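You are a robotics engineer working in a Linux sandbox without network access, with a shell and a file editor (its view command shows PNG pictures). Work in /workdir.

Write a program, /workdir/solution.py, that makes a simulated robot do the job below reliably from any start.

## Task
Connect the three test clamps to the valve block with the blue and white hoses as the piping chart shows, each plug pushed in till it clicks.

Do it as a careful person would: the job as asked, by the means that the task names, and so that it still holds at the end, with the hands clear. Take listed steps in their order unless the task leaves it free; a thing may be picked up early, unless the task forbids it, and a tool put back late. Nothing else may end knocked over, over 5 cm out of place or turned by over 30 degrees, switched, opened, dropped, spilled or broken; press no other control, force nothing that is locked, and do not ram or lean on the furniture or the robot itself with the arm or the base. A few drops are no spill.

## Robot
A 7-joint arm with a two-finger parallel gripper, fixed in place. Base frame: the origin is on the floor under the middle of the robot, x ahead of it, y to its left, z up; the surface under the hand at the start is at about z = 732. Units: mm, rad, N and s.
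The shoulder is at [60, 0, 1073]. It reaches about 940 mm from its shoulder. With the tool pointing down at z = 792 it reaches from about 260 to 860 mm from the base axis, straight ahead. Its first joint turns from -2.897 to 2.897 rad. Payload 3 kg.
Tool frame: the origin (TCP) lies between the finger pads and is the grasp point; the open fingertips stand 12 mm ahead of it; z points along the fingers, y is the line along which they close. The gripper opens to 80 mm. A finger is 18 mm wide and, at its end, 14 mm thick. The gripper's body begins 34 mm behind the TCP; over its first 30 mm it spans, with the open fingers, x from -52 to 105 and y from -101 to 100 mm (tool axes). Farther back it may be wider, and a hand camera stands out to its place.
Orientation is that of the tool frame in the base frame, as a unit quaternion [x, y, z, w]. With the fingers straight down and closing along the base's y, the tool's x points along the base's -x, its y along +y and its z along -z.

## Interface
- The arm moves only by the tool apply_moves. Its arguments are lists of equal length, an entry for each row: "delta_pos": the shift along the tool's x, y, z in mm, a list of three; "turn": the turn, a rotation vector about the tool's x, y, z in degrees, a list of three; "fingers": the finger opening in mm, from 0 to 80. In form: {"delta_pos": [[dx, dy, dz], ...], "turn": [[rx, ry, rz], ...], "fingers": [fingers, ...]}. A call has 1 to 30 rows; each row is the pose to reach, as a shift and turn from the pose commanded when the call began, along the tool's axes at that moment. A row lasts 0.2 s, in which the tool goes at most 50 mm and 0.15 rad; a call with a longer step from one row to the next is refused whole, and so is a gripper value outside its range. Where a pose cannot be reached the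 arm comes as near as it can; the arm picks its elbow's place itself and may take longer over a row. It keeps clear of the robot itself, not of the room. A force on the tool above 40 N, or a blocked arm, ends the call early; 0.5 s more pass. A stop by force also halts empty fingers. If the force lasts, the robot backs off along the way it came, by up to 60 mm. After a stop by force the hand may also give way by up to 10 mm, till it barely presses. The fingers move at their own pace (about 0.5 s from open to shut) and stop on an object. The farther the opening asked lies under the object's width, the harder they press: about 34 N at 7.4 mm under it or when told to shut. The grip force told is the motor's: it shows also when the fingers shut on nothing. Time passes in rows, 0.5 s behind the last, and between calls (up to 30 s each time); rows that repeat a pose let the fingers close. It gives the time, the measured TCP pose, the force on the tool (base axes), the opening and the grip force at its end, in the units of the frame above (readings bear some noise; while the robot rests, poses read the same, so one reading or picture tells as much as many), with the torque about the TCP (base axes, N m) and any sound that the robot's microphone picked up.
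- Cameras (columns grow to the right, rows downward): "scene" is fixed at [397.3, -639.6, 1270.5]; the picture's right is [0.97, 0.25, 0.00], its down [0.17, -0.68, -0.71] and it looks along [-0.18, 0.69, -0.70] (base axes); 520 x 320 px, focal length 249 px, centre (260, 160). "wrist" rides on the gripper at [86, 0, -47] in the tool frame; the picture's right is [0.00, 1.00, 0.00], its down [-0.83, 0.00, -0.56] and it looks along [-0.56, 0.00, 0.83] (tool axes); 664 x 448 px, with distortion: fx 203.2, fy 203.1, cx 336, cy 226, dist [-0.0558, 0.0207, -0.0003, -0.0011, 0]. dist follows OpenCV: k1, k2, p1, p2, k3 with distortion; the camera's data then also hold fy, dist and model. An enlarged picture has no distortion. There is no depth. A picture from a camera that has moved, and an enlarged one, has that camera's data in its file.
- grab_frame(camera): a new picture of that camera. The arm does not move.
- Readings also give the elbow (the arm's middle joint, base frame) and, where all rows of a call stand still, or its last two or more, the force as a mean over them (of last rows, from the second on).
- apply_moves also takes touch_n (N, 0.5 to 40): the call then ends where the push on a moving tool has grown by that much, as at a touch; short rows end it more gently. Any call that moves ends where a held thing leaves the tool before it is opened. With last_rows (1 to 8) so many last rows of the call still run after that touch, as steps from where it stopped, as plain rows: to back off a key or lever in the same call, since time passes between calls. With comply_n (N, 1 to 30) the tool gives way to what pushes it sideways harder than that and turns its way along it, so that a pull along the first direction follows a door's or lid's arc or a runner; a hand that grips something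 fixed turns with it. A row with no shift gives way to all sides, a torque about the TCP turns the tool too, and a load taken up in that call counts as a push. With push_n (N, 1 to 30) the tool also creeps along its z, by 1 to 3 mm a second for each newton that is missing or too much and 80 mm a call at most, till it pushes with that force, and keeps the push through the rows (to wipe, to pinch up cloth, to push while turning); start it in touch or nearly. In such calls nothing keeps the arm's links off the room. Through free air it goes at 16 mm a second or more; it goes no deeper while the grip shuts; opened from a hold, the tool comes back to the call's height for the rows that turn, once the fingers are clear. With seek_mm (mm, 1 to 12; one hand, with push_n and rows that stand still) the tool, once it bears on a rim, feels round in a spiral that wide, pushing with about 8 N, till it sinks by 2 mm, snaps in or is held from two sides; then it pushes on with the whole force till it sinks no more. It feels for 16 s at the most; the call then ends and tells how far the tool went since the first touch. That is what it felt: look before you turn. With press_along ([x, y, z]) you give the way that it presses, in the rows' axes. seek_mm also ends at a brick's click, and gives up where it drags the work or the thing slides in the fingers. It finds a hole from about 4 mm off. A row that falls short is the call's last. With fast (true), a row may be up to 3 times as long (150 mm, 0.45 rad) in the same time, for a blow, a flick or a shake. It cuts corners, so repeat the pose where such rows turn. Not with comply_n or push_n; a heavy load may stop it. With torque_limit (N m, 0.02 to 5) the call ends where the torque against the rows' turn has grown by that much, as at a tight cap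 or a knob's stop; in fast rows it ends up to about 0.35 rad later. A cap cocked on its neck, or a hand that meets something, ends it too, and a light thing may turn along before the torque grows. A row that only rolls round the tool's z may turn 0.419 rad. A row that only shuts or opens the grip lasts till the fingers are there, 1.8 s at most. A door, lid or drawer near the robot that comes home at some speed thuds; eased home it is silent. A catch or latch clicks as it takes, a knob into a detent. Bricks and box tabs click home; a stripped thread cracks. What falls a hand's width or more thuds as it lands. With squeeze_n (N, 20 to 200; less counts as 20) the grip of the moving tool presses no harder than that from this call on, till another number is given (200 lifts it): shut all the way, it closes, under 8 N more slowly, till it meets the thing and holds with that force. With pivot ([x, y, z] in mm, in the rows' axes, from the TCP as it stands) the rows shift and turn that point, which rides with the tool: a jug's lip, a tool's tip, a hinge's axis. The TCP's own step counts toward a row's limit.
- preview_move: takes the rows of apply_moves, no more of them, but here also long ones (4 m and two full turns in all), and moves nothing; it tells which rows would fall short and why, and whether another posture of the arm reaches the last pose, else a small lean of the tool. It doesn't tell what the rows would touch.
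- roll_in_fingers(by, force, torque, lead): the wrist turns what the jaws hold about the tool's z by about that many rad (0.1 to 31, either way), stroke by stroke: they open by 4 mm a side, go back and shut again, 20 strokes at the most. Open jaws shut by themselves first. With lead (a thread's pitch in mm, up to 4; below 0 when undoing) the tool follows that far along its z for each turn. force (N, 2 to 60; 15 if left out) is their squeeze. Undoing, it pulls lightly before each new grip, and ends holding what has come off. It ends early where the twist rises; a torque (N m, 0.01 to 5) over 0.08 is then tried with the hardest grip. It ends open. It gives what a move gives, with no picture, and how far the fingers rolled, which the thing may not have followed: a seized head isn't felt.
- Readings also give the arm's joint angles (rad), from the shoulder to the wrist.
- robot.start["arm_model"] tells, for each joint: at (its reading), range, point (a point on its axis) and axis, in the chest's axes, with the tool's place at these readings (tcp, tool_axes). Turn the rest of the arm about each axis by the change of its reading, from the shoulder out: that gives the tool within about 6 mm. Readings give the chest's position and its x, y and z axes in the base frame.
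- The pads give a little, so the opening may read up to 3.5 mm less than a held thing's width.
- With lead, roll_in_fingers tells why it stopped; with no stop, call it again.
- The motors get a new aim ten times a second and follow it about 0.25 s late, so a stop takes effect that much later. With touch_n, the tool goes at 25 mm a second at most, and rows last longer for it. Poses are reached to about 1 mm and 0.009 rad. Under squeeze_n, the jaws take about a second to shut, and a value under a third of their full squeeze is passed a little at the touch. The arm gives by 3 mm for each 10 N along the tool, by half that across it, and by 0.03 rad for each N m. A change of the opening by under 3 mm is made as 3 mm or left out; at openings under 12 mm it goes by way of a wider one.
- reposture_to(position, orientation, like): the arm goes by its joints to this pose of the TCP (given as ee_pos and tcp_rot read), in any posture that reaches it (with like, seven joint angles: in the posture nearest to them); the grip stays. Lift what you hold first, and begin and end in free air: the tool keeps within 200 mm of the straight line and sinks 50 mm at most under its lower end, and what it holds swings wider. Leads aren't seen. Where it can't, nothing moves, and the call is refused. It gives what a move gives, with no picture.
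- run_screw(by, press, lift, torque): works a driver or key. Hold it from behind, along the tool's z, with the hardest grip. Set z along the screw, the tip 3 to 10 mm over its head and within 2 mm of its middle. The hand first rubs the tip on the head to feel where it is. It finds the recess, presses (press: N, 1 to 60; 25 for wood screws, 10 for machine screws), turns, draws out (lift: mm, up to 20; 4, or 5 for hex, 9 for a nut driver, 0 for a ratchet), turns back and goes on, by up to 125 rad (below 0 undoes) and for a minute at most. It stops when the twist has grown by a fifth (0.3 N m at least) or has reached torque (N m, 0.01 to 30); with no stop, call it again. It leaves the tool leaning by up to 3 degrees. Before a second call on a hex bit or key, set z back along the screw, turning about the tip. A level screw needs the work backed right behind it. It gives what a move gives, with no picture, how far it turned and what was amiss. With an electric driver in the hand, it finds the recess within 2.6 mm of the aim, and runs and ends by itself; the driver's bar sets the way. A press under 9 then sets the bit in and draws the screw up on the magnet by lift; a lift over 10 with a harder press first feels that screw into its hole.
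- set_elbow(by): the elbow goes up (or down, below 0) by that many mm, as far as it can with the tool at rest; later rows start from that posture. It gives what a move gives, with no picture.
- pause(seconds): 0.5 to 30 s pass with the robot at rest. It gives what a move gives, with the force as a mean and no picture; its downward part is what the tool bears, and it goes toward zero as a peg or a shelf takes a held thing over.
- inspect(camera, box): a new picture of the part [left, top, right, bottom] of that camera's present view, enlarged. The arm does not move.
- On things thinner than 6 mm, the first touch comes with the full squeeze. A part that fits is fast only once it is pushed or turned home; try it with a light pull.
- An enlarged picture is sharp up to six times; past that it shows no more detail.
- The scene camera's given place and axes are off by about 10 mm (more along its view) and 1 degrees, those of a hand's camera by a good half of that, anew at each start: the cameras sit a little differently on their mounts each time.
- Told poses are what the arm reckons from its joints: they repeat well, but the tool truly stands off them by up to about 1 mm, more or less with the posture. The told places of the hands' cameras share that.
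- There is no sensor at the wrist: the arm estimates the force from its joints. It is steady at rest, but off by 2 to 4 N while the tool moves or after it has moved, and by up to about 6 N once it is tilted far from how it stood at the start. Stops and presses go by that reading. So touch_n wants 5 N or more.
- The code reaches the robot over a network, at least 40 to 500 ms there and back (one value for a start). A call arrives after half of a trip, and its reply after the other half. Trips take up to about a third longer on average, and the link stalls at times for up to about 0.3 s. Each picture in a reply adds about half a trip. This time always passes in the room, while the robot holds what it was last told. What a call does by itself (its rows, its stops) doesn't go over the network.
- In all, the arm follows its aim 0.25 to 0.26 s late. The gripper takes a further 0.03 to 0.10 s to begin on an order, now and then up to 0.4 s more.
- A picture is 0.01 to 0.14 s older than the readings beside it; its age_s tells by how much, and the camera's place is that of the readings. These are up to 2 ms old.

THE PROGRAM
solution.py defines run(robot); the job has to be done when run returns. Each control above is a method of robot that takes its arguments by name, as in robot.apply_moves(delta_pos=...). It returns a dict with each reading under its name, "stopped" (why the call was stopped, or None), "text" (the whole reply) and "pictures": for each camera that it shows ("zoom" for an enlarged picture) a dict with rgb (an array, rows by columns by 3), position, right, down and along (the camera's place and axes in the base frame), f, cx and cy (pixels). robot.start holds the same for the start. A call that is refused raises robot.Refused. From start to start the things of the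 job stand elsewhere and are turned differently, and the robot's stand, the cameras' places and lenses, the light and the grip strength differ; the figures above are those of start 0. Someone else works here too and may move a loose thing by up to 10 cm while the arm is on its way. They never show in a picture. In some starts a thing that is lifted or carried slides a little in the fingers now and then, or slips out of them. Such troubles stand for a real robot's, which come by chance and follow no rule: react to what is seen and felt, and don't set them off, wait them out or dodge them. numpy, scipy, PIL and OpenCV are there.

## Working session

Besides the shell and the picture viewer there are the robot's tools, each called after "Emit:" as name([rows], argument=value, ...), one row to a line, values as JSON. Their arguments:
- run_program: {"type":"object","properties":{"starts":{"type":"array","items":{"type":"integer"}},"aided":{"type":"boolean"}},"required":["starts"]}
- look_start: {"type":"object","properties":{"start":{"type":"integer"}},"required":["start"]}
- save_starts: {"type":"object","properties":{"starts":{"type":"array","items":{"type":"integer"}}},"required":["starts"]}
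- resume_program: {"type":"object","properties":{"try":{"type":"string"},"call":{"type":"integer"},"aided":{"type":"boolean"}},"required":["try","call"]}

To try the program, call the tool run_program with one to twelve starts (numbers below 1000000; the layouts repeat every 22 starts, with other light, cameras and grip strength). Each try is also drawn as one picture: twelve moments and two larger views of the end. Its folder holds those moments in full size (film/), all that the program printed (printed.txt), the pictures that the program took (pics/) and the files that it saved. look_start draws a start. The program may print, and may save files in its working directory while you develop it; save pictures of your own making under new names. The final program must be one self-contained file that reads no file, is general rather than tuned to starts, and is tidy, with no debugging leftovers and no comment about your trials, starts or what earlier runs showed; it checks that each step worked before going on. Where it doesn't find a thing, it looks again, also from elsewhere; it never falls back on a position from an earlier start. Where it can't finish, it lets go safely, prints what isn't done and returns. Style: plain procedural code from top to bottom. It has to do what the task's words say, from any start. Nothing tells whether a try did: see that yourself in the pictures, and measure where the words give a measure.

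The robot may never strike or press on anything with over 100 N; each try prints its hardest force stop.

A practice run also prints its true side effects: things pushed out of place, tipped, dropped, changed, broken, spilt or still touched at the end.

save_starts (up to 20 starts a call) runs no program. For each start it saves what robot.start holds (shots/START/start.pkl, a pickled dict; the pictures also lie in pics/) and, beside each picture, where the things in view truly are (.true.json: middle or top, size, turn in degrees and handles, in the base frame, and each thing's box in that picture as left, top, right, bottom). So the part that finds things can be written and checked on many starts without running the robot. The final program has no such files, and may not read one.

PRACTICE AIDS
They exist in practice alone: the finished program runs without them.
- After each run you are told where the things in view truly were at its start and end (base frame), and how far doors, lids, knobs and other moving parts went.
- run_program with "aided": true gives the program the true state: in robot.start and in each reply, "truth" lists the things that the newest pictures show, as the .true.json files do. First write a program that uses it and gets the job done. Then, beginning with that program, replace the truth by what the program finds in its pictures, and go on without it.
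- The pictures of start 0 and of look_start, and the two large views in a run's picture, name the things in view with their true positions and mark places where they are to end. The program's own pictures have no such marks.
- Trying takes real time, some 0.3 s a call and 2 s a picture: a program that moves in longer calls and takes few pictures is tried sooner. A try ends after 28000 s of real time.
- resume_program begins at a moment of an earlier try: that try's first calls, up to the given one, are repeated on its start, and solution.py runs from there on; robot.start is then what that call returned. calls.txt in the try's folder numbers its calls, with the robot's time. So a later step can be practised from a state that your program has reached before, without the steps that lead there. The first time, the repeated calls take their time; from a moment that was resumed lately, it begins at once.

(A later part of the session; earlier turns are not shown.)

View /workdir/v/w0.png

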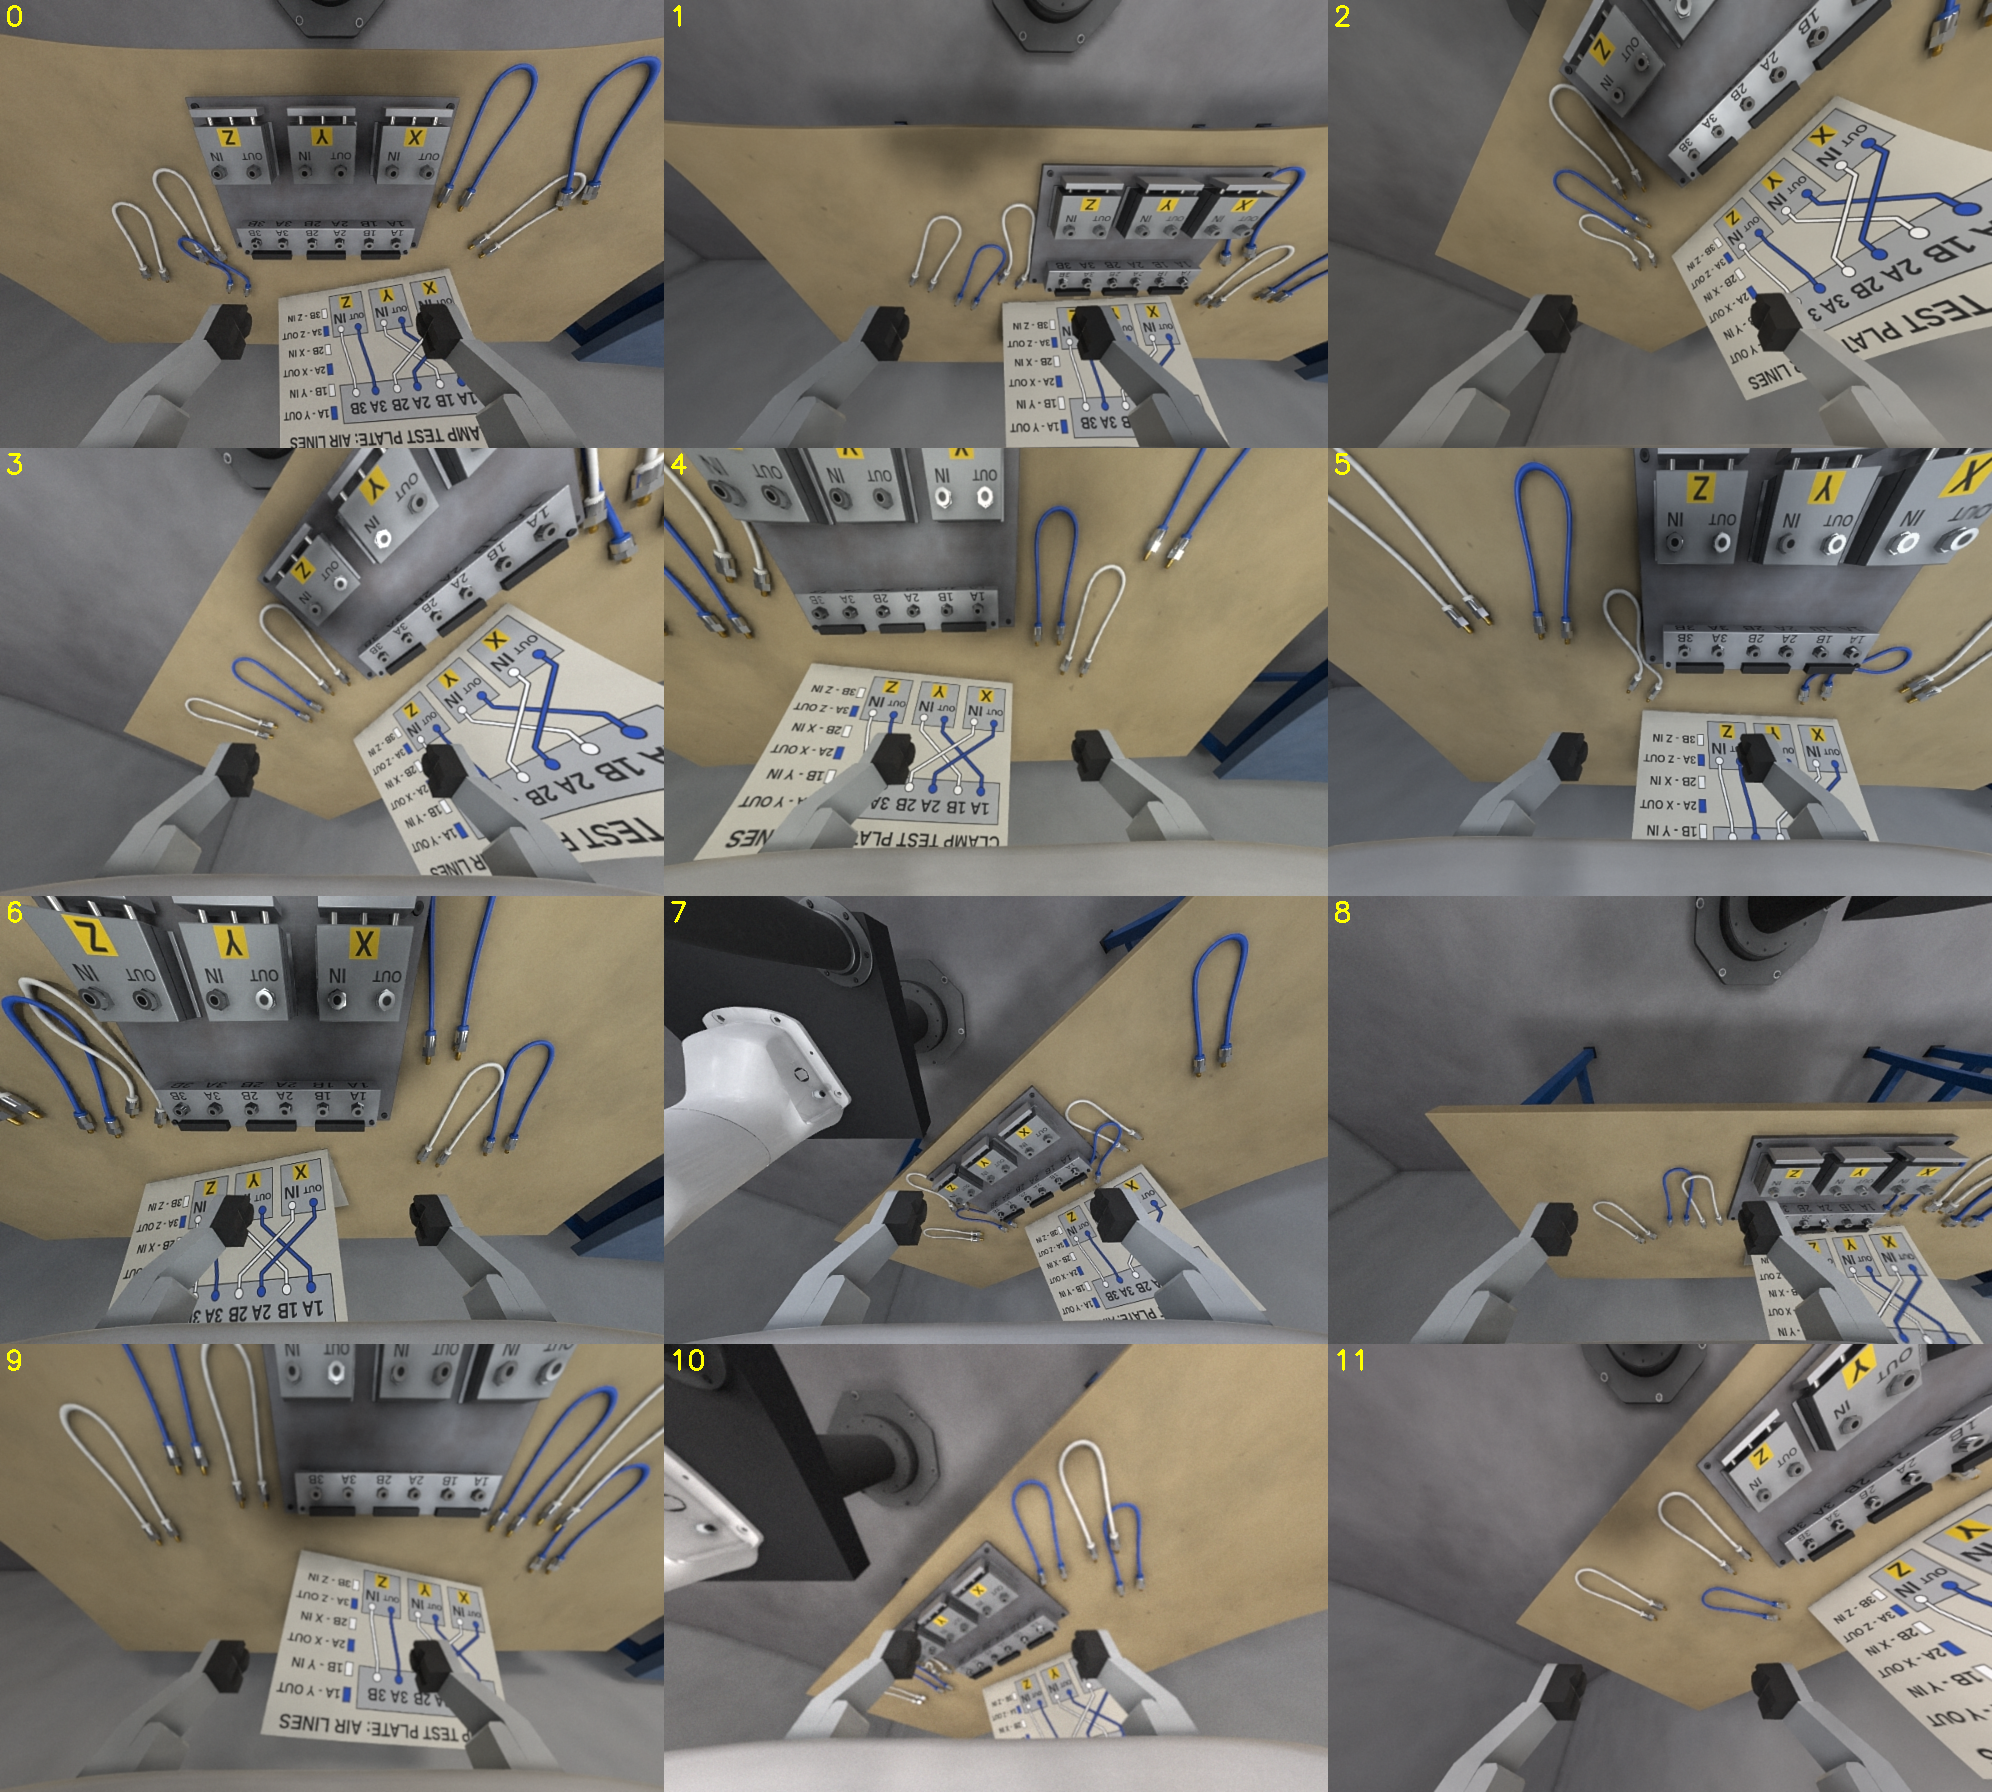

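View /workdir/v/s.png

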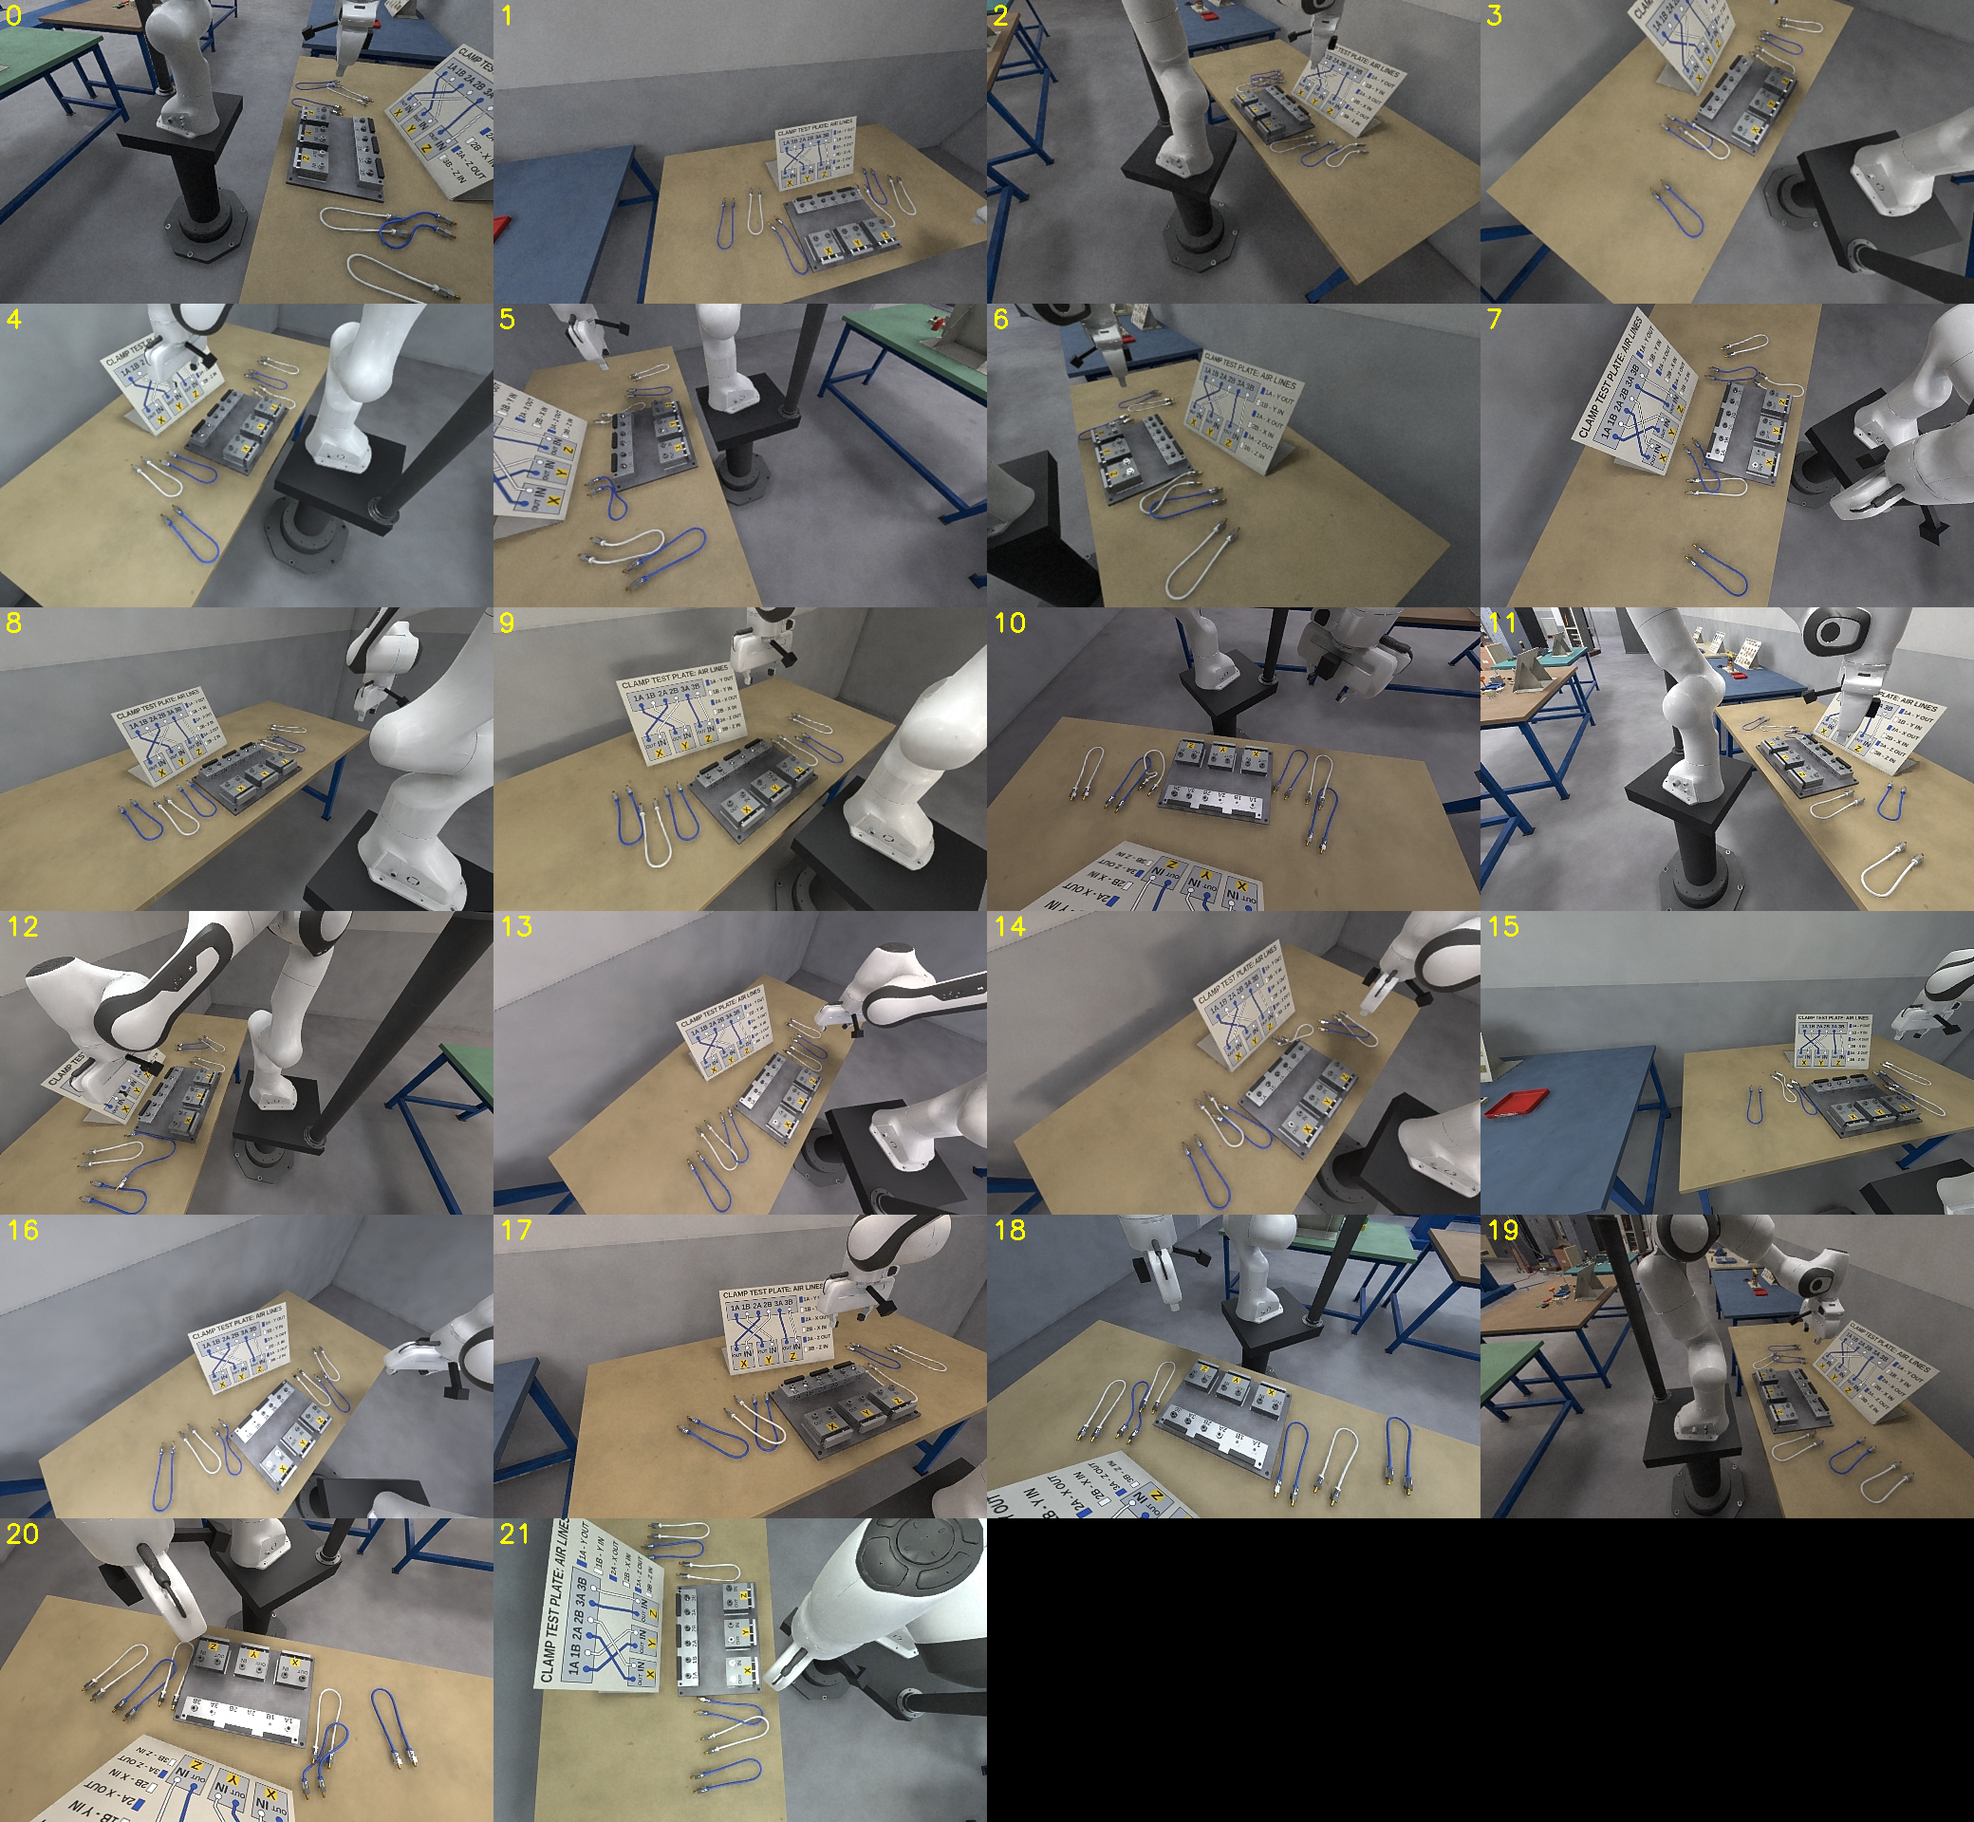

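```bash
cd /workdir; python3 -c "
import pickle,json,numpy as np
np.set_printoptions(precision=2,suppress=True,linewidth=200)
names=set()
for i in range(22):
    s=pickle.load(open(f'shots/{i}/start.pkl','rb'))
    th={}
    for c in ('scene','wrist'):
        for t in json.load(open(f'shots/{i}/pics/000_{c}.true.json'))['things']:
            names.add(t['name']); th[(t['name'],tuple(t['centre']))]=t
    pl=[t for t in th.values() if 'plug' in t['name']]
    w=s['pictures']['wrist']
    from scipy.spatial.transform import Rotation as R
    Rt=R.from_quat(s['tcp_rot']).as_matrix()
    print(i,'ee',s['ee_pos'],'chest',s['chest position'],'cam',Rt.T@(w['position']-s['ee_pos']),Rt.T@w['along'],w['f'],w['rgb'].shape, s['pictures']['scene']['f'])
    print('   ',' '.join('%s(%d,%d,%d|%d)'%(t['name'][0],*t['centre'],t['tilt']) for t in sorted(pl,key=lambda t:t['centre'][1])))
print(names)
"
```

```text
0 ee [480.9, 16.1, 1002.4] chest [0.0, -0.1, 1073.1] cam [ 85.7   0.1 -46.3] [-0.56  0.    0.83] 203.2 (448, 664, 3) 249.1
    w(692,-268,728|90) b(793,-241,728|90) w(688,-227,728|90) b(807,-201,728|90) b(549,207,728|90) b(557,248,728|90) w(652,310,728|90) w(677,344,728|90) b(554,429,729|89) b(542,467,728|90)
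1 ee [444.8, -205.6, 987.4] chest [0.0, -0.0, 1072.9] cam [ 85.69   0.27 -46.43] [-0.56 -0.    0.83] 203.2 (448, 664, 3) 171.6
    b(780,-300,728|90) b(797,-261,728|90) w(701,-192,728|90) w(717,-153,728|90) b(649,286,728|90) b(629,323,728|90) w(793,323,728|90) w(805,364,728|90) b(768,458,728|90) b(779,498,728|90)
2 ee [414.4, 339.8, 1050.7] chest [0.3, 0.1, 1073.0] cam [ 85.7   0.2 -46.9] [-0.56 -0.    0.83] 203.2 (448, 664, 3) 240.0
    w(498,255,728|90) b(605,267,728|90) w(698,272,728|90) b(573,293,728|90) w(481,294,728|90) w(688,313,728|90) b(280,711,728|90) b(258,747,728|90)
3 ee [484.8, 240.9, 1013.7] chest [-0.1, 0.0, 1072.9] cam [ 86.   -0.2 -46.7] [-0.56 -0.    0.83] 203.2 (448, 664, 3) 171.6
    b(743,167,728|90) b(712,195,728|90) w(658,220,728|90) w(632,253,728|90) w(371,574,728|88) w(348,608,728|90) b(409,643,728|90) b(376,669,728|90) b(165,690,728|90) b(143,726,728|90)
4 ee [463.5, 201.5, 1029.0] chest [-0.1, -0.1, 1072.8] cam [ 86.    -0.03 -46.6 ] [-0.56  0.    0.83] 203.2 (448, 664, 3) 263.4
    b(505,-305,728|90) b(507,-263,728|90) w(414,-213,728|90) w(434,-177,728|90) b(532,278,728|90) b(531,320,728|90) w(600,342,728|90) w(607,384,728|90) b(385,442,728|90) b(396,483,728|90)
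5 ee [422.7, -52.3, 971.4] chest [-0.0, 0.1, 1072.9] cam [ 85.9  -0.2 -46.6] [-0.56  0.    0.83] 203.2 (448, 664, 3) 193.9
    b(449,-249,728|90) b(457,-208,728|90) w(562,-112,728|90) w(583,-76,728|90) b(587,218,728|90) b(577,259,728|90) w(561,418,728|90) w(587,451,728|90) b(475,515,728|90) b(468,557,728|90)
6 ee [464.0, 140.4, 961.9] chest [-0.1, 0.0, 1073.1] cam [ 85.6   0.1 -46.9] [-0.56  0.    0.83] 203.2 (448, 664, 3) 232.6
    b(574,-287,728|90) b(584,-246,728|90) w(542,-190,728|90) w(562,-153,728|90) b(447,272,728|90) b(440,313,728|90) w(649,314,728|90) w(659,355,728|90) b(628,436,728|90) b(621,477,728|90)
7 ee [-32.8, 387.7, 1047.0] chest [0.0, -0.1, 1073.2] cam [ 85.6   0.  -46.5] [-0.56 -0.    0.83] 203.2 (448, 664, 3) 214.8
    w(447,241,728|90) w(437,282,728|90) b(573,399,728|90) b(545,430,728|90) b(326,610,728|90) b(319,652,728|90) w(208,686,728|90) w(172,707,728|90) b(6,768,728|90) b(-13,805,728|90)
8 ee [314.9, -344.9, 959.3] chest [-0.1, -0.1, 1073.2] cam [ 85.5   0.  -46.9] [-0.56  0.    0.83] 203.2 (448, 664, 3) 236.1
    b(725,-329,728|90) b(720,-288,728|88) w(734,-242,728|90) w(721,-202,728|90) b(694,205,728|90) b(696,247,728|90) w(674,308,728|90) w(676,345,728|90) b(739,401,728|90) b(734,442,728|90)
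9 ee [482.2, 52.3, 1034.6] chest [0.0, -0.2, 1072.9] cam [ 85.6   -0.13 -46.9 ] [-0.56  0.    0.83] 203.2 (448, 664, 3) 224.8
    b(428,-199,728|90) b(429,-157,728|90) w(484,-109,728|90) w(484,-67,728|90) b(527,356,728|90) b(537,396,728|90) w(514,444,728|90) w(525,485,728|90) b(623,487,728|90) b(626,528,728|90)
10 ee [5.6, 505.8, 1005.9] chest [-0.0, -0.1, 1073.0] cam [ 85.4   -0.01 -46.8 ] [-0.56  0.    0.83] 203.2 (448, 664, 3) 174.0
    b(651,303,728|90) w(537,313,728|90) b(628,337,728|90) w(519,350,728|90) b(168,596,728|90) b(153,635,728|90) w(108,685,728|90) w(88,722,728|88) b(199,770,728|90) b(181,808,728|90)
11 ee [432.4, 70.1, 1031.0] chest [0.1, -0.0, 1073.0] cam [ 85.7   0.1 -46.6] [-0.56 -0.    0.83] 203.2 (448, 664, 3) 228.9
    w(706,32,728|90) w(671,55,728|90) w(567,200,728|90) w(534,227,728|90) b(713,335,728|90) b(672,346,728|90) b(389,537,728|90)
12 ee [410.8, 258.6, 1064.8] chest [-0.1, -0.0, 1073.1] cam [ 85.21  -0.02 -46.67] [-0.56  0.    0.83] 203.2 (448, 664, 3) 181.5
    b(632,-255,728|90) b(616,-216,728|90) w(479,-169,728|90) w(487,-127,728|90) b(565,303,728|90) w(671,394,728|90) w(654,432,728|90) b(487,455,729|93) b(570,472,728|90) b(570,514,728|90)
13 ee [427.8, 207.6, 969.0] chest [-0.1, 0.1, 1073.1] cam [ 85.8   -0.07 -46.9 ] [-0.56  0.    0.83] 203.2 (448, 664, 3) 171.6
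    b(586,223,728|90) b(558,255,728|90) w(516,289,728|90) w(486,319,728|90) b(215,652,728|90) b(195,687,728|90) w(176,748,728|90) b(67,781,728|90) w(154,783,728|90) b(43,816,728|90)
14 ee [419.7, -134.2, 980.6] chest [-0.1, 0.0, 1073.0] cam [ 85.8   -0.12 -46.8 ] [-0.56  0.    0.83] 203.2 (448, 664, 3) 220.0
    b(536,-237,728|90) b(515,-200,728|90) w(610,-46,728|89) w(624,-16,728|90) b(592,326,728|90) w(656,333,728|90) b(579,366,728|90) w(657,375,728|90) b(572,458,728|90) b(582,499,728|90)
15 ee [506.7, -173.7, 999.3] chest [-0.0, 0.1, 1073.1] cam [ 85.59  -0.2  -46.53] [-0.56  0.    0.83] 203.2 (448, 664, 3) 173.4
    b(588,-320,728|90) b(593,-278,728|90) w(497,-278,728|88) w(484,-238,728|88) b(606,197,728|90) b(586,234,728|90) w(684,246,728|90) w(662,282,728|90) b(588,385,728|90) b(602,425,728|90)
16 ee [442.4, 37.6, 1044.4] chest [0.1, -0.1, 1073.1] cam [ 85.9  -0.1 -46.4] [-0.56 -0.    0.83] 203.2 (448, 664, 3) 171.6
    b(591,108,728|90) b(572,146,728|90) w(606,220,728|90) w(578,252,728|90) b(355,591,728|90) b(323,619,728|90) w(333,717,728|90) w(303,746,728|90) b(261,775,728|90) b(256,817,728|90)
17 ee [485.7, 7.5, 992.7] chest [-0.2, 0.1, 1073.0] cam [ 85.61  -0.02 -46.47] [-0.56  0.    0.83] 203.2 (448, 664, 3) 255.5
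    b(684,-299,728|90) b(671,-259,728|90) w(537,-241,728|90) w(540,-200,728|90) b(550,199,728|90) b(557,239,728|90) w(576,287,728|88) w(538,334,728|90) b(553,441,728|90) b(529,475,728|90)
18 ee [395.8, 211.1, 1029.0] chest [-0.1, -0.0, 1073.1] cam [ 85.7   0.1 -46.8] [-0.56 -0.    0.83] 203.2 (448, 664, 3) 190.3
    w(586,301,728|90) w(550,322,728|90) b(655,361,728|90) b(624,390,728|90) b(295,657,728|90) b(266,687,728|90) w(196,689,728|90) w(175,725,728|90) b(14,742,728|90) b(-12,776,728|90)
19 ee [470.6, 115.5, 1054.6] chest [0.0, 0.1, 1072.9] cam [ 86.09   0.08 -46.63] [-0.56  0.    0.83] 203.2 (448, 664, 3) 208.0
    b(649,-200,728|90) b(635,-160,728|90) w(463,-149,728|90) w(453,-108,728|90) b(626,338,728|90) b(639,378,728|90) w(505,410,728|90) w(485,447,728|90) b(655,475,728|90) b(659,517,728|90)
20 ee [396.8, 278.8, 1014.1] chest [0.0, 0.0, 1073.0] cam [ 85.7   -0.02 -46.8 ] [-0.56  0.    0.83] 203.2 (448, 664, 3) 195.7
    b(675,256,728|90) b(660,295,728|90) w(565,304,728|87) w(538,334,728|90) w(293,661,728|90) w(266,693,728|90) b(361,711,728|90) b(324,730,728|90) b(118,790,728|90) b(80,808,728|90)
21 ee [203.4, 358.0, 1008.0] chest [0.1, 0.1, 1073.1] cam [ 85.7   -0.36 -46.8 ] [-0.56  0.    0.83] 203.2 (448, 664, 3) 230.5
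    w(671,298,728|90) w(648,334,728|90) b(814,338,728|90) b(782,365,728|90) b(309,587,728|90) b(289,622,728|90) w(223,662,728|90) w(187,684,728|90) b(168,763,728|90) b(133,787,728|90)
{'white hose plug', 'white test hose', 'blue test hose', 'piping chart', 'blue hose plug'}
```

```bash
cd /workdir; grep -l "piping chart" shots/*/pics/*.true.json | head -3; python3 - <<'E'
import json,glob
for f in sorted(glob.glob('shots/*/pics/*.true.json')):
    for t in json.load(open(f))['things']:
        if t['name']=='piping chart': print(f,t)
E
mkdir -p dev; cat > dev/lib0.py <<'E'
import time, pickle
import numpy as np, cv2
from scipy.spatial.transform import Rotation as Rot
np.set_printoptions(precision=2, suppress=True, linewidth=200)
S = {}
def unit(v):
    v = np.asarray(v, float); return v / np.linalg.norm(v)
def note(r):
    S['r'] = r
    if 'ee_pos' in r:
        S['p'] = np.array(r['ee_pos'], float); S['R'] = Rot.from_quat(r['tcp_rot']).as_matrix()
    return r
def init(robot):
    S['robot'] = robot; note(robot.start); S['cp'], S['cR'] = S['p'].copy(), S['R'].copy(); S['w'] = 80.0
    S['n']=0
def move(p=None, R=None, w=None, step=40., rstep=0.13, hold=0, **kw):
    p = S['cp'] if p is None else np.asarray(p, float); R = S['cR'] if R is None else R
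    if w is not None: S['w'] = w
    p0, R0 = S['cp'], S['cR']
    rv = Rot.from_matrix(R0.T @ R).as_rotvec()
    n = max(1, int(np.ceil(max(np.linalg.norm(p - p0) / step, np.linalg.norm(rv) / rstep))))
    poses = [(p0 + (p - p0) * k / n, R0 @ Rot.from_rotvec(rv * k / n).as_matrix()) for k in range(1, n + 1)]
    poses += [poses[-1]] * hold
    for i in range(0, len(poses), 30):
        ch = poses[i:i + 30]; p0, R0 = S['cp'], S['cR']
        t=time.time()
        r = note(S['robot'].apply_moves(delta_pos=[(R0.T @ (a - p0)).tolist() for a, b in ch],
            turn=[Rot.from_matrix(R0.T @ b).as_rotvec(degrees=True).tolist() for a, b in ch], fingers=[S['w']] * len(ch), **kw))
        S['cp'], S['cR'] = ch[-1]
        print('move', len(ch), 'real %.1f'%(time.time()-t), 'clk', r['clock'], 'err', S['p'] - S['cp'], Rot.from_matrix(S['R'] @ S['cR'].T).as_rotvec(degrees=True), 'F', r['force'], 'w', r['gripper_width'], 'q', r['joint angles'], r['stopped'], list(r.get('pictures',{})))
        if r['stopped']:
            print(r['text'])
            S['cp'], S['cR'] = S['p'].copy(), S['R'].copy(); break
    return r
def frame(z, y):
    z = unit(z); y = np.asarray(y, float); y = unit(y - z * (y @ z)); return np.column_stack([np.cross(y, z), y, z])
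def shot(cam, box=None, name=None):
    t=time.time()
    r = S['robot'].grab_frame(camera=cam) if box is None else S['robot'].inspect(camera=cam, box=[int(b) for b in box])
    pic = r['pictures'][cam if box is None else 'zoom']
    print('shot', name, pic['rgb'].shape, 'real %.1f'%(time.time()-t), r.get('clock'))
    if name:
        pickle.dump((pic, S['p'], S['R'], r.get('truth'), S['r'].get('joint angles')), open(name + '.pkl', 'wb'))
    return pic
def project(pic, P):
    d = np.asarray(P, float) - pic['position']
    x, y = d @ pic['right'] / (d @ pic['along']), d @ pic['down'] / (d @ pic['along'])
    if 'dist' in pic:
        k1, k2, p1, p2, k3 = pic['dist']; r2 = x * x + y * y; g = 1 + k1 * r2 + k2 * r2 * r2
        x, y = x * g + 2 * p1 * x * y + p2 * (r2 + 2 * x * x), y * g + p1 * (r2 + 2 * y * y) + 2 * p2 * x * y
    return np.stack([pic['cx'] + pic['f'] * x, pic['cy'] + pic.get('fy', pic['f']) * y], -1)
def zoom(cam, P, half, name=None):
    pic = shot(cam) ; u, v = project(pic, P); H, W = pic['rgb'].shape[:2]
    u = np.clip(u, half, W - half); v = np.clip(v, half, H - half)
    return shot(cam, [u - half, v - half, u + half, v + half], name)
E
cat > dev/e1.py <<'E'
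def run(robot):
    init(robot)
    D = frame([0,0,-1],[0,1,0])
    s = shot('scene', name='s0')
    zoom('scene', S['p']+[0,0,60], 50, 'hand0')
    # camera straight down over the plate
    Rv = D @ Rot.from_rotvec([0, np.radians(34), 0]).as_matrix()
    r = move([600, 30, 950], Rv)
    print(r['text']); print(r.keys())
    shot('wrist', name='w1')
    shot('wrist', [180,60,490,330], name='w1z')
    move([500, 30, 900], D)
    shot('wrist', name='w2')
    shot('wrist', [280,100,400,220], name='w2z')
    shot('wrist', [180,280,300,400], name='finger')
    move([557, 248, 850], D)
    zoom('wrist', [557,230,728], 55, 'plug')
    move([500, -300, 900], D)
    zoom('scene', S['p']+[0,0,60], 90, 'hand1')
    move([500, -300, 900], frame([0,0,-1],[1,0,0]))
    zoom('scene', S['p']+[0,0,60], 90, 'hand2')
    move([560, -300, 1000], frame([0,0.7,-0.7],[1,0,0]))
    zoom('scene', S['p']-60*S['R'][:,2], 110, 'hand3')
E
cat dev/lib0.py dev/e1.py > solution.py
```

```text
shots/2/pics/000_scene.true.json
shots/2/pics/000_wrist.true.json
shots/2/pics/000_scene.true.json {'name': 'piping chart', 'centre': [565.0, 561.0, 853.0], 'size': [420.0, 193.0, 265.0], 'yaw': -37.0, 'tilt': 0, 'foot_top_z': [720.0, 985.0], 'box': [320, 46, 443, 146]}
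shots/2/pics/000_wrist.true.json {'name': 'piping chart', 'centre': [565.0, 561.0, 853.0], 'size': [420.0, 193.0, 265.0], 'yaw': -37.0, 'tilt': 0, 'foot_top_z': [720.0, 985.0], 'box': [343, 83, 712, 420]}
```

Emit:
run_program(starts=[0], aided=true)

```text
start 0: the program ran to its end; ended at 19 s after 22 calls; force stops 0; side effects: none; picture: runs/004_start0/film.png
truly, at the start (base frame, mm): blue test hose middle [443.0, 248.0, 724.0]; blue hose plug middle [557.0, 248.0, 728.0], turned 170.0 degrees; blue hose plug middle [549.0, 207.0, 728.0], turned 170.0 degrees; blue test hose middle [443.0, 411.0, 725.0]; blue hose plug middle [542.0, 467.0, 728.0], turned -162.0 degrees; blue hose plug middle [554.0, 429.0, 729.0], turned -62.0 degrees; blue test hose middle [706.0, -250.0, 729.0]; blue hose plug middle [807.0, -201.0, 728.0], turned 162.0 degrees; blue hose plug middle [793.0, -241.0, 728.0], turned 156.0 degrees; white test hose middle [575.0, 394.0, 724.0]; white hose plug middle [677.0, 344.0, 728.0], turned 144.0 degrees; white hose plug middle [652.0, 310.0, 728.0], turned 144.0 degrees; white test hose middle [579.0, -260.0, 724.0]; white hose plug middle [688.0, -227.0, 728.0], turned -172.0 degrees; white hose plug middle [692.0, -268.0, 728.0], turned -176.0 degrees; white test hose middle [641.0, -385.0, 724.0]
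truly, at the end (base frame, mm): blue test hose middle [443.0, 248.0, 724.0]; blue hose plug middle [557.0, 248.0, 728.0], turned 170.0 degrees; blue hose plug middle [549.0, 207.0, 728.0], turned 170.0 degrees; blue test hose middle [443.0, 411.0, 725.0]; blue hose plug middle [542.0, 467.0, 728.0], turned -162.0 degrees; blue hose plug middle [554.0, 429.0, 729.0], turned -62.0 degrees; blue test hose middle [706.0, -250.0, 729.0]; blue hose plug middle [807.0, -201.0, 728.0], turned 162.0 degrees; blue hose plug middle [793.0, -241.0, 728.0], turned 156.0 degrees; white test hose middle [575.0, 394.0, 724.0]; white hose plug middle [677.0, 344.0, 728.0], turned 144.0 degrees; white hose plug middle [652.0, 310.0, 728.0], turned 144.0 degrees; white test hose middle [579.0, -260.0, 724.0]; white hose plug middle [688.0, -227.0, 728.0], turned -172.0 degrees; white hose plug middle [692.0, -268.0, 728.0], turned -176.0 degrees; white test hose middle [641.0, -385.0, 724.0]
shot s0 (320, 520, 3) real 0.8 None
shot None (320, 520, 3) real 0.6 None
shot hand0 (320, 520, 3) real 0.7 None
move 5 real 0.9 clk 2.2 err [-0.4 -0.2  0.6] [-0.25 -0.17 -0.04] F [1.8, 1.2, 0.9] w 80.0 q [0.042, 0.475, 0.005, 1.686, 0.021, 1.573, 0.042] None []
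clock: 2.2
ee_pos: [599.6, 29.8, 950.6]
tcp_rot: [0.001, 0.957, -0.002, -0.291]
force: [1.8, 1.2, 0.9]
ft_torque: [-0.27, -0.28, 0.03]
gripper_width: 80.0
grip_force: 0.0
joint angles: [0.042, 0.475, 0.005, 1.686, 0.021, 1.573, 0.042]
elbow: [278.0, 10.2, 1315.9]
joints allow a turn about the tool's z of: [2.094, -4.363]
chest position: [0.0, -0.1, 1073.1]
chest axes: [[1.0, 0.0, 0.0], [0.0, 1.0, 0.0], [0.0, 0.0, 1.0]]
dict_keys(['stopped', 'text', 'clock', 'ee_pos', 'tcp_rot', 'force', 'ft_torque', 'gripper_width', 'grip_force', 'joint angles', 'elbow', "joints allow a turn about the tool's z of", 'chest position', 'chest axes', 'truth', 'pictures'])
shot w1 (448, 664, 3) real 1.1 None
shot w1z (447, 664, 3) real 1.0 None
move 5 real 1.7 clk 4.6 err [ 0.  -0.1 -0.1] [ 0.11 -0.   -0.23] F [0.5, 0.1, -0.1] w 80.0 q [0.056, -0.007, 0.012, 2.594, 0.005, 0.555, 0.068] None []
shot w2 (448, 664, 3) real 1.2 None
shot w2z (447, 664, 3) real 0.8 None
shot finger (447, 664, 3) real 0.8 None
move 6 real 1.0 clk 7.0 err [-0.2  0.6  0. ] [ 0.    0.23 -0.23] F [0.2, 0.0, 0.9] w 80.0 q [0.321, 0.379, 0.138, 2.201, -0.093, 0.571, 0.532] None []
shot None (448, 664, 3) real 1.3 None
shot plug (447, 664, 3) real 1.0 None
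move 14 real 2.2 clk 11.7 err [-0.2  0.  -0.1] [-0.11 -0.11  0.  ] F [-0.2, -0.5, -1.0] w 80.0 q [-0.382, 0.218, -0.215, 2.285, 0.075, 0.642, -0.651] None []
shot None (320, 520, 3) real 0.8 None
shot hand1 (320, 520, 3) real 0.6 None
move 13 real 2.2 clk 16.1 err [0.3 0.3 0.4] [ 0.08 -0.08 -0.  ] F [0.5, 0.3, -0.6] w 80.0 q [-0.192, 0.232, -0.401, 2.279, 0.152, 0.653, 0.866] None []
shot None (320, 520, 3) real 0.8 None
shot hand2 (320, 520, 3) real 0.6 None
move 7 real 1.2 clk 18.6 err [-0.1  0.8  0.4] [-0.1  -0.12 -0.14] F [-1.5, -0.9, 0.5] w 80.0 q [-0.503, 0.506, -0.284, 1.592, 0.658, 1.684, 0.637] None []
shot None (320, 520, 3) real 0.7 None
shot hand3 (320, 520, 3) real 0.6 None
```

```bash
cd /workdir; ls runs/004_start0 runs/004_start0/*/; cat runs/004_start0/calls.txt | head -30; cat > dev/mont.py <<'E'
import sys,cv2,pickle,numpy as np
def load(f):
    if f.endswith('.pkl'): return cv2.cvtColor(pickle.load(open(f,'rb'))[0]['rgb'],cv2.COLOR_RGB2BGR)
    return cv2.imread(f)
def mont(files,out,cols=3,scale=1):
    ims=[load(f) for f in files]
    H=max(i.shape[0] for i in ims);W=max(i.shape[1] for i in ims)
    rows=(len(ims)+cols-1)//cols
    M=np.zeros((rows*H,cols*W,3),np.uint8)
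    for k,i in enumerate(ims):
        i=i.copy();cv2.putText(i,files[k].split('/')[-1].rsplit('.',1)[0],(5,18),0,0.55,(0,255,255),1)
        M[k//cols*H:k//cols*H+i.shape[0],k%cols*W:k%cols*W+i.shape[1]]=i
    if scale!=1: M=cv2.resize(M,None,fx=scale,fy=scale,interpolation=cv2.INTER_AREA if scale<1 else cv2.INTER_CUBIC)
    cv2.imwrite(out,M)
if __name__=='__main__':
    mont(sys.argv[4:],sys.argv[1],int(sys.argv[2]),float(sys.argv[3]))
E
python3 dev/mont.py v/a.png 3 1 runs/004_start0/{w1,w1z,w2z,finger,plug,hand0,hand1,hand2,hand3}.pkl
```

```text
runs/004_start0:
calls.txt
film
film.png
finger.pkl
hand0.pkl
hand1.pkl
hand2.pkl
hand3.pkl
pics
plug.pkl
printed.txt
s0.pkl
solution.py
w1.pkl
w1z.pkl
w2.pkl
w2z.pkl

runs/004_start0/film/:
00_0s.png
01_0s.png
02_0s.png
03_0s.png
04_7s.png
05_7s.png
06_12s.png
07_12s.png
08_16s.png
09_19s.png
10_19s.png
11_19s.png

runs/004_start0/pics/:
000_scene.json
000_scene.png
000_wrist.json
000_wrist.png
001_scene.json
001_scene.png
002_scene.json
002_scene.png
003_zoom.json
003_zoom.png
005_wrist.json
005_wrist.png
006_zoom.json
006_zoom.png
008_wrist.json
008_wrist.png
009_zoom.json
009_zoom.png
010_zoom.json
010_zoom.png
013_wrist.json
013_wrist.png
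014_zoom.json
014_zoom.png
016_scene.json
016_scene.png
017_zoom.json
017_zoom.png
019_scene.json
019_scene.png
020_zoom.json
020_zoom.png
022_scene.json
022_scene.png
023_zoom.json
023_zoom.png
1 0.1 s grab_frame
2 0.3 s grab_frame
3 0.5 s inspect
4 2.2 s apply_moves
5 2.4 s grab_frame
6 2.6 s inspect
7 4.6 s apply_moves
8 4.7 s grab_frame
9 4.9 s inspect
10 5.1 s inspect
11 7.0 s apply_moves
12 7.2 s grab_frame
13 7.4 s inspect
14 11.7 s apply_moves
15 11.8 s grab_frame
16 12.0 s inspect
17 16.1 s apply_moves
18 16.2 s grab_frame
19 16.5 s inspect
20 18.6 s apply_moves
21 18.7 s grab_frame
22 18.9 s inspect
```

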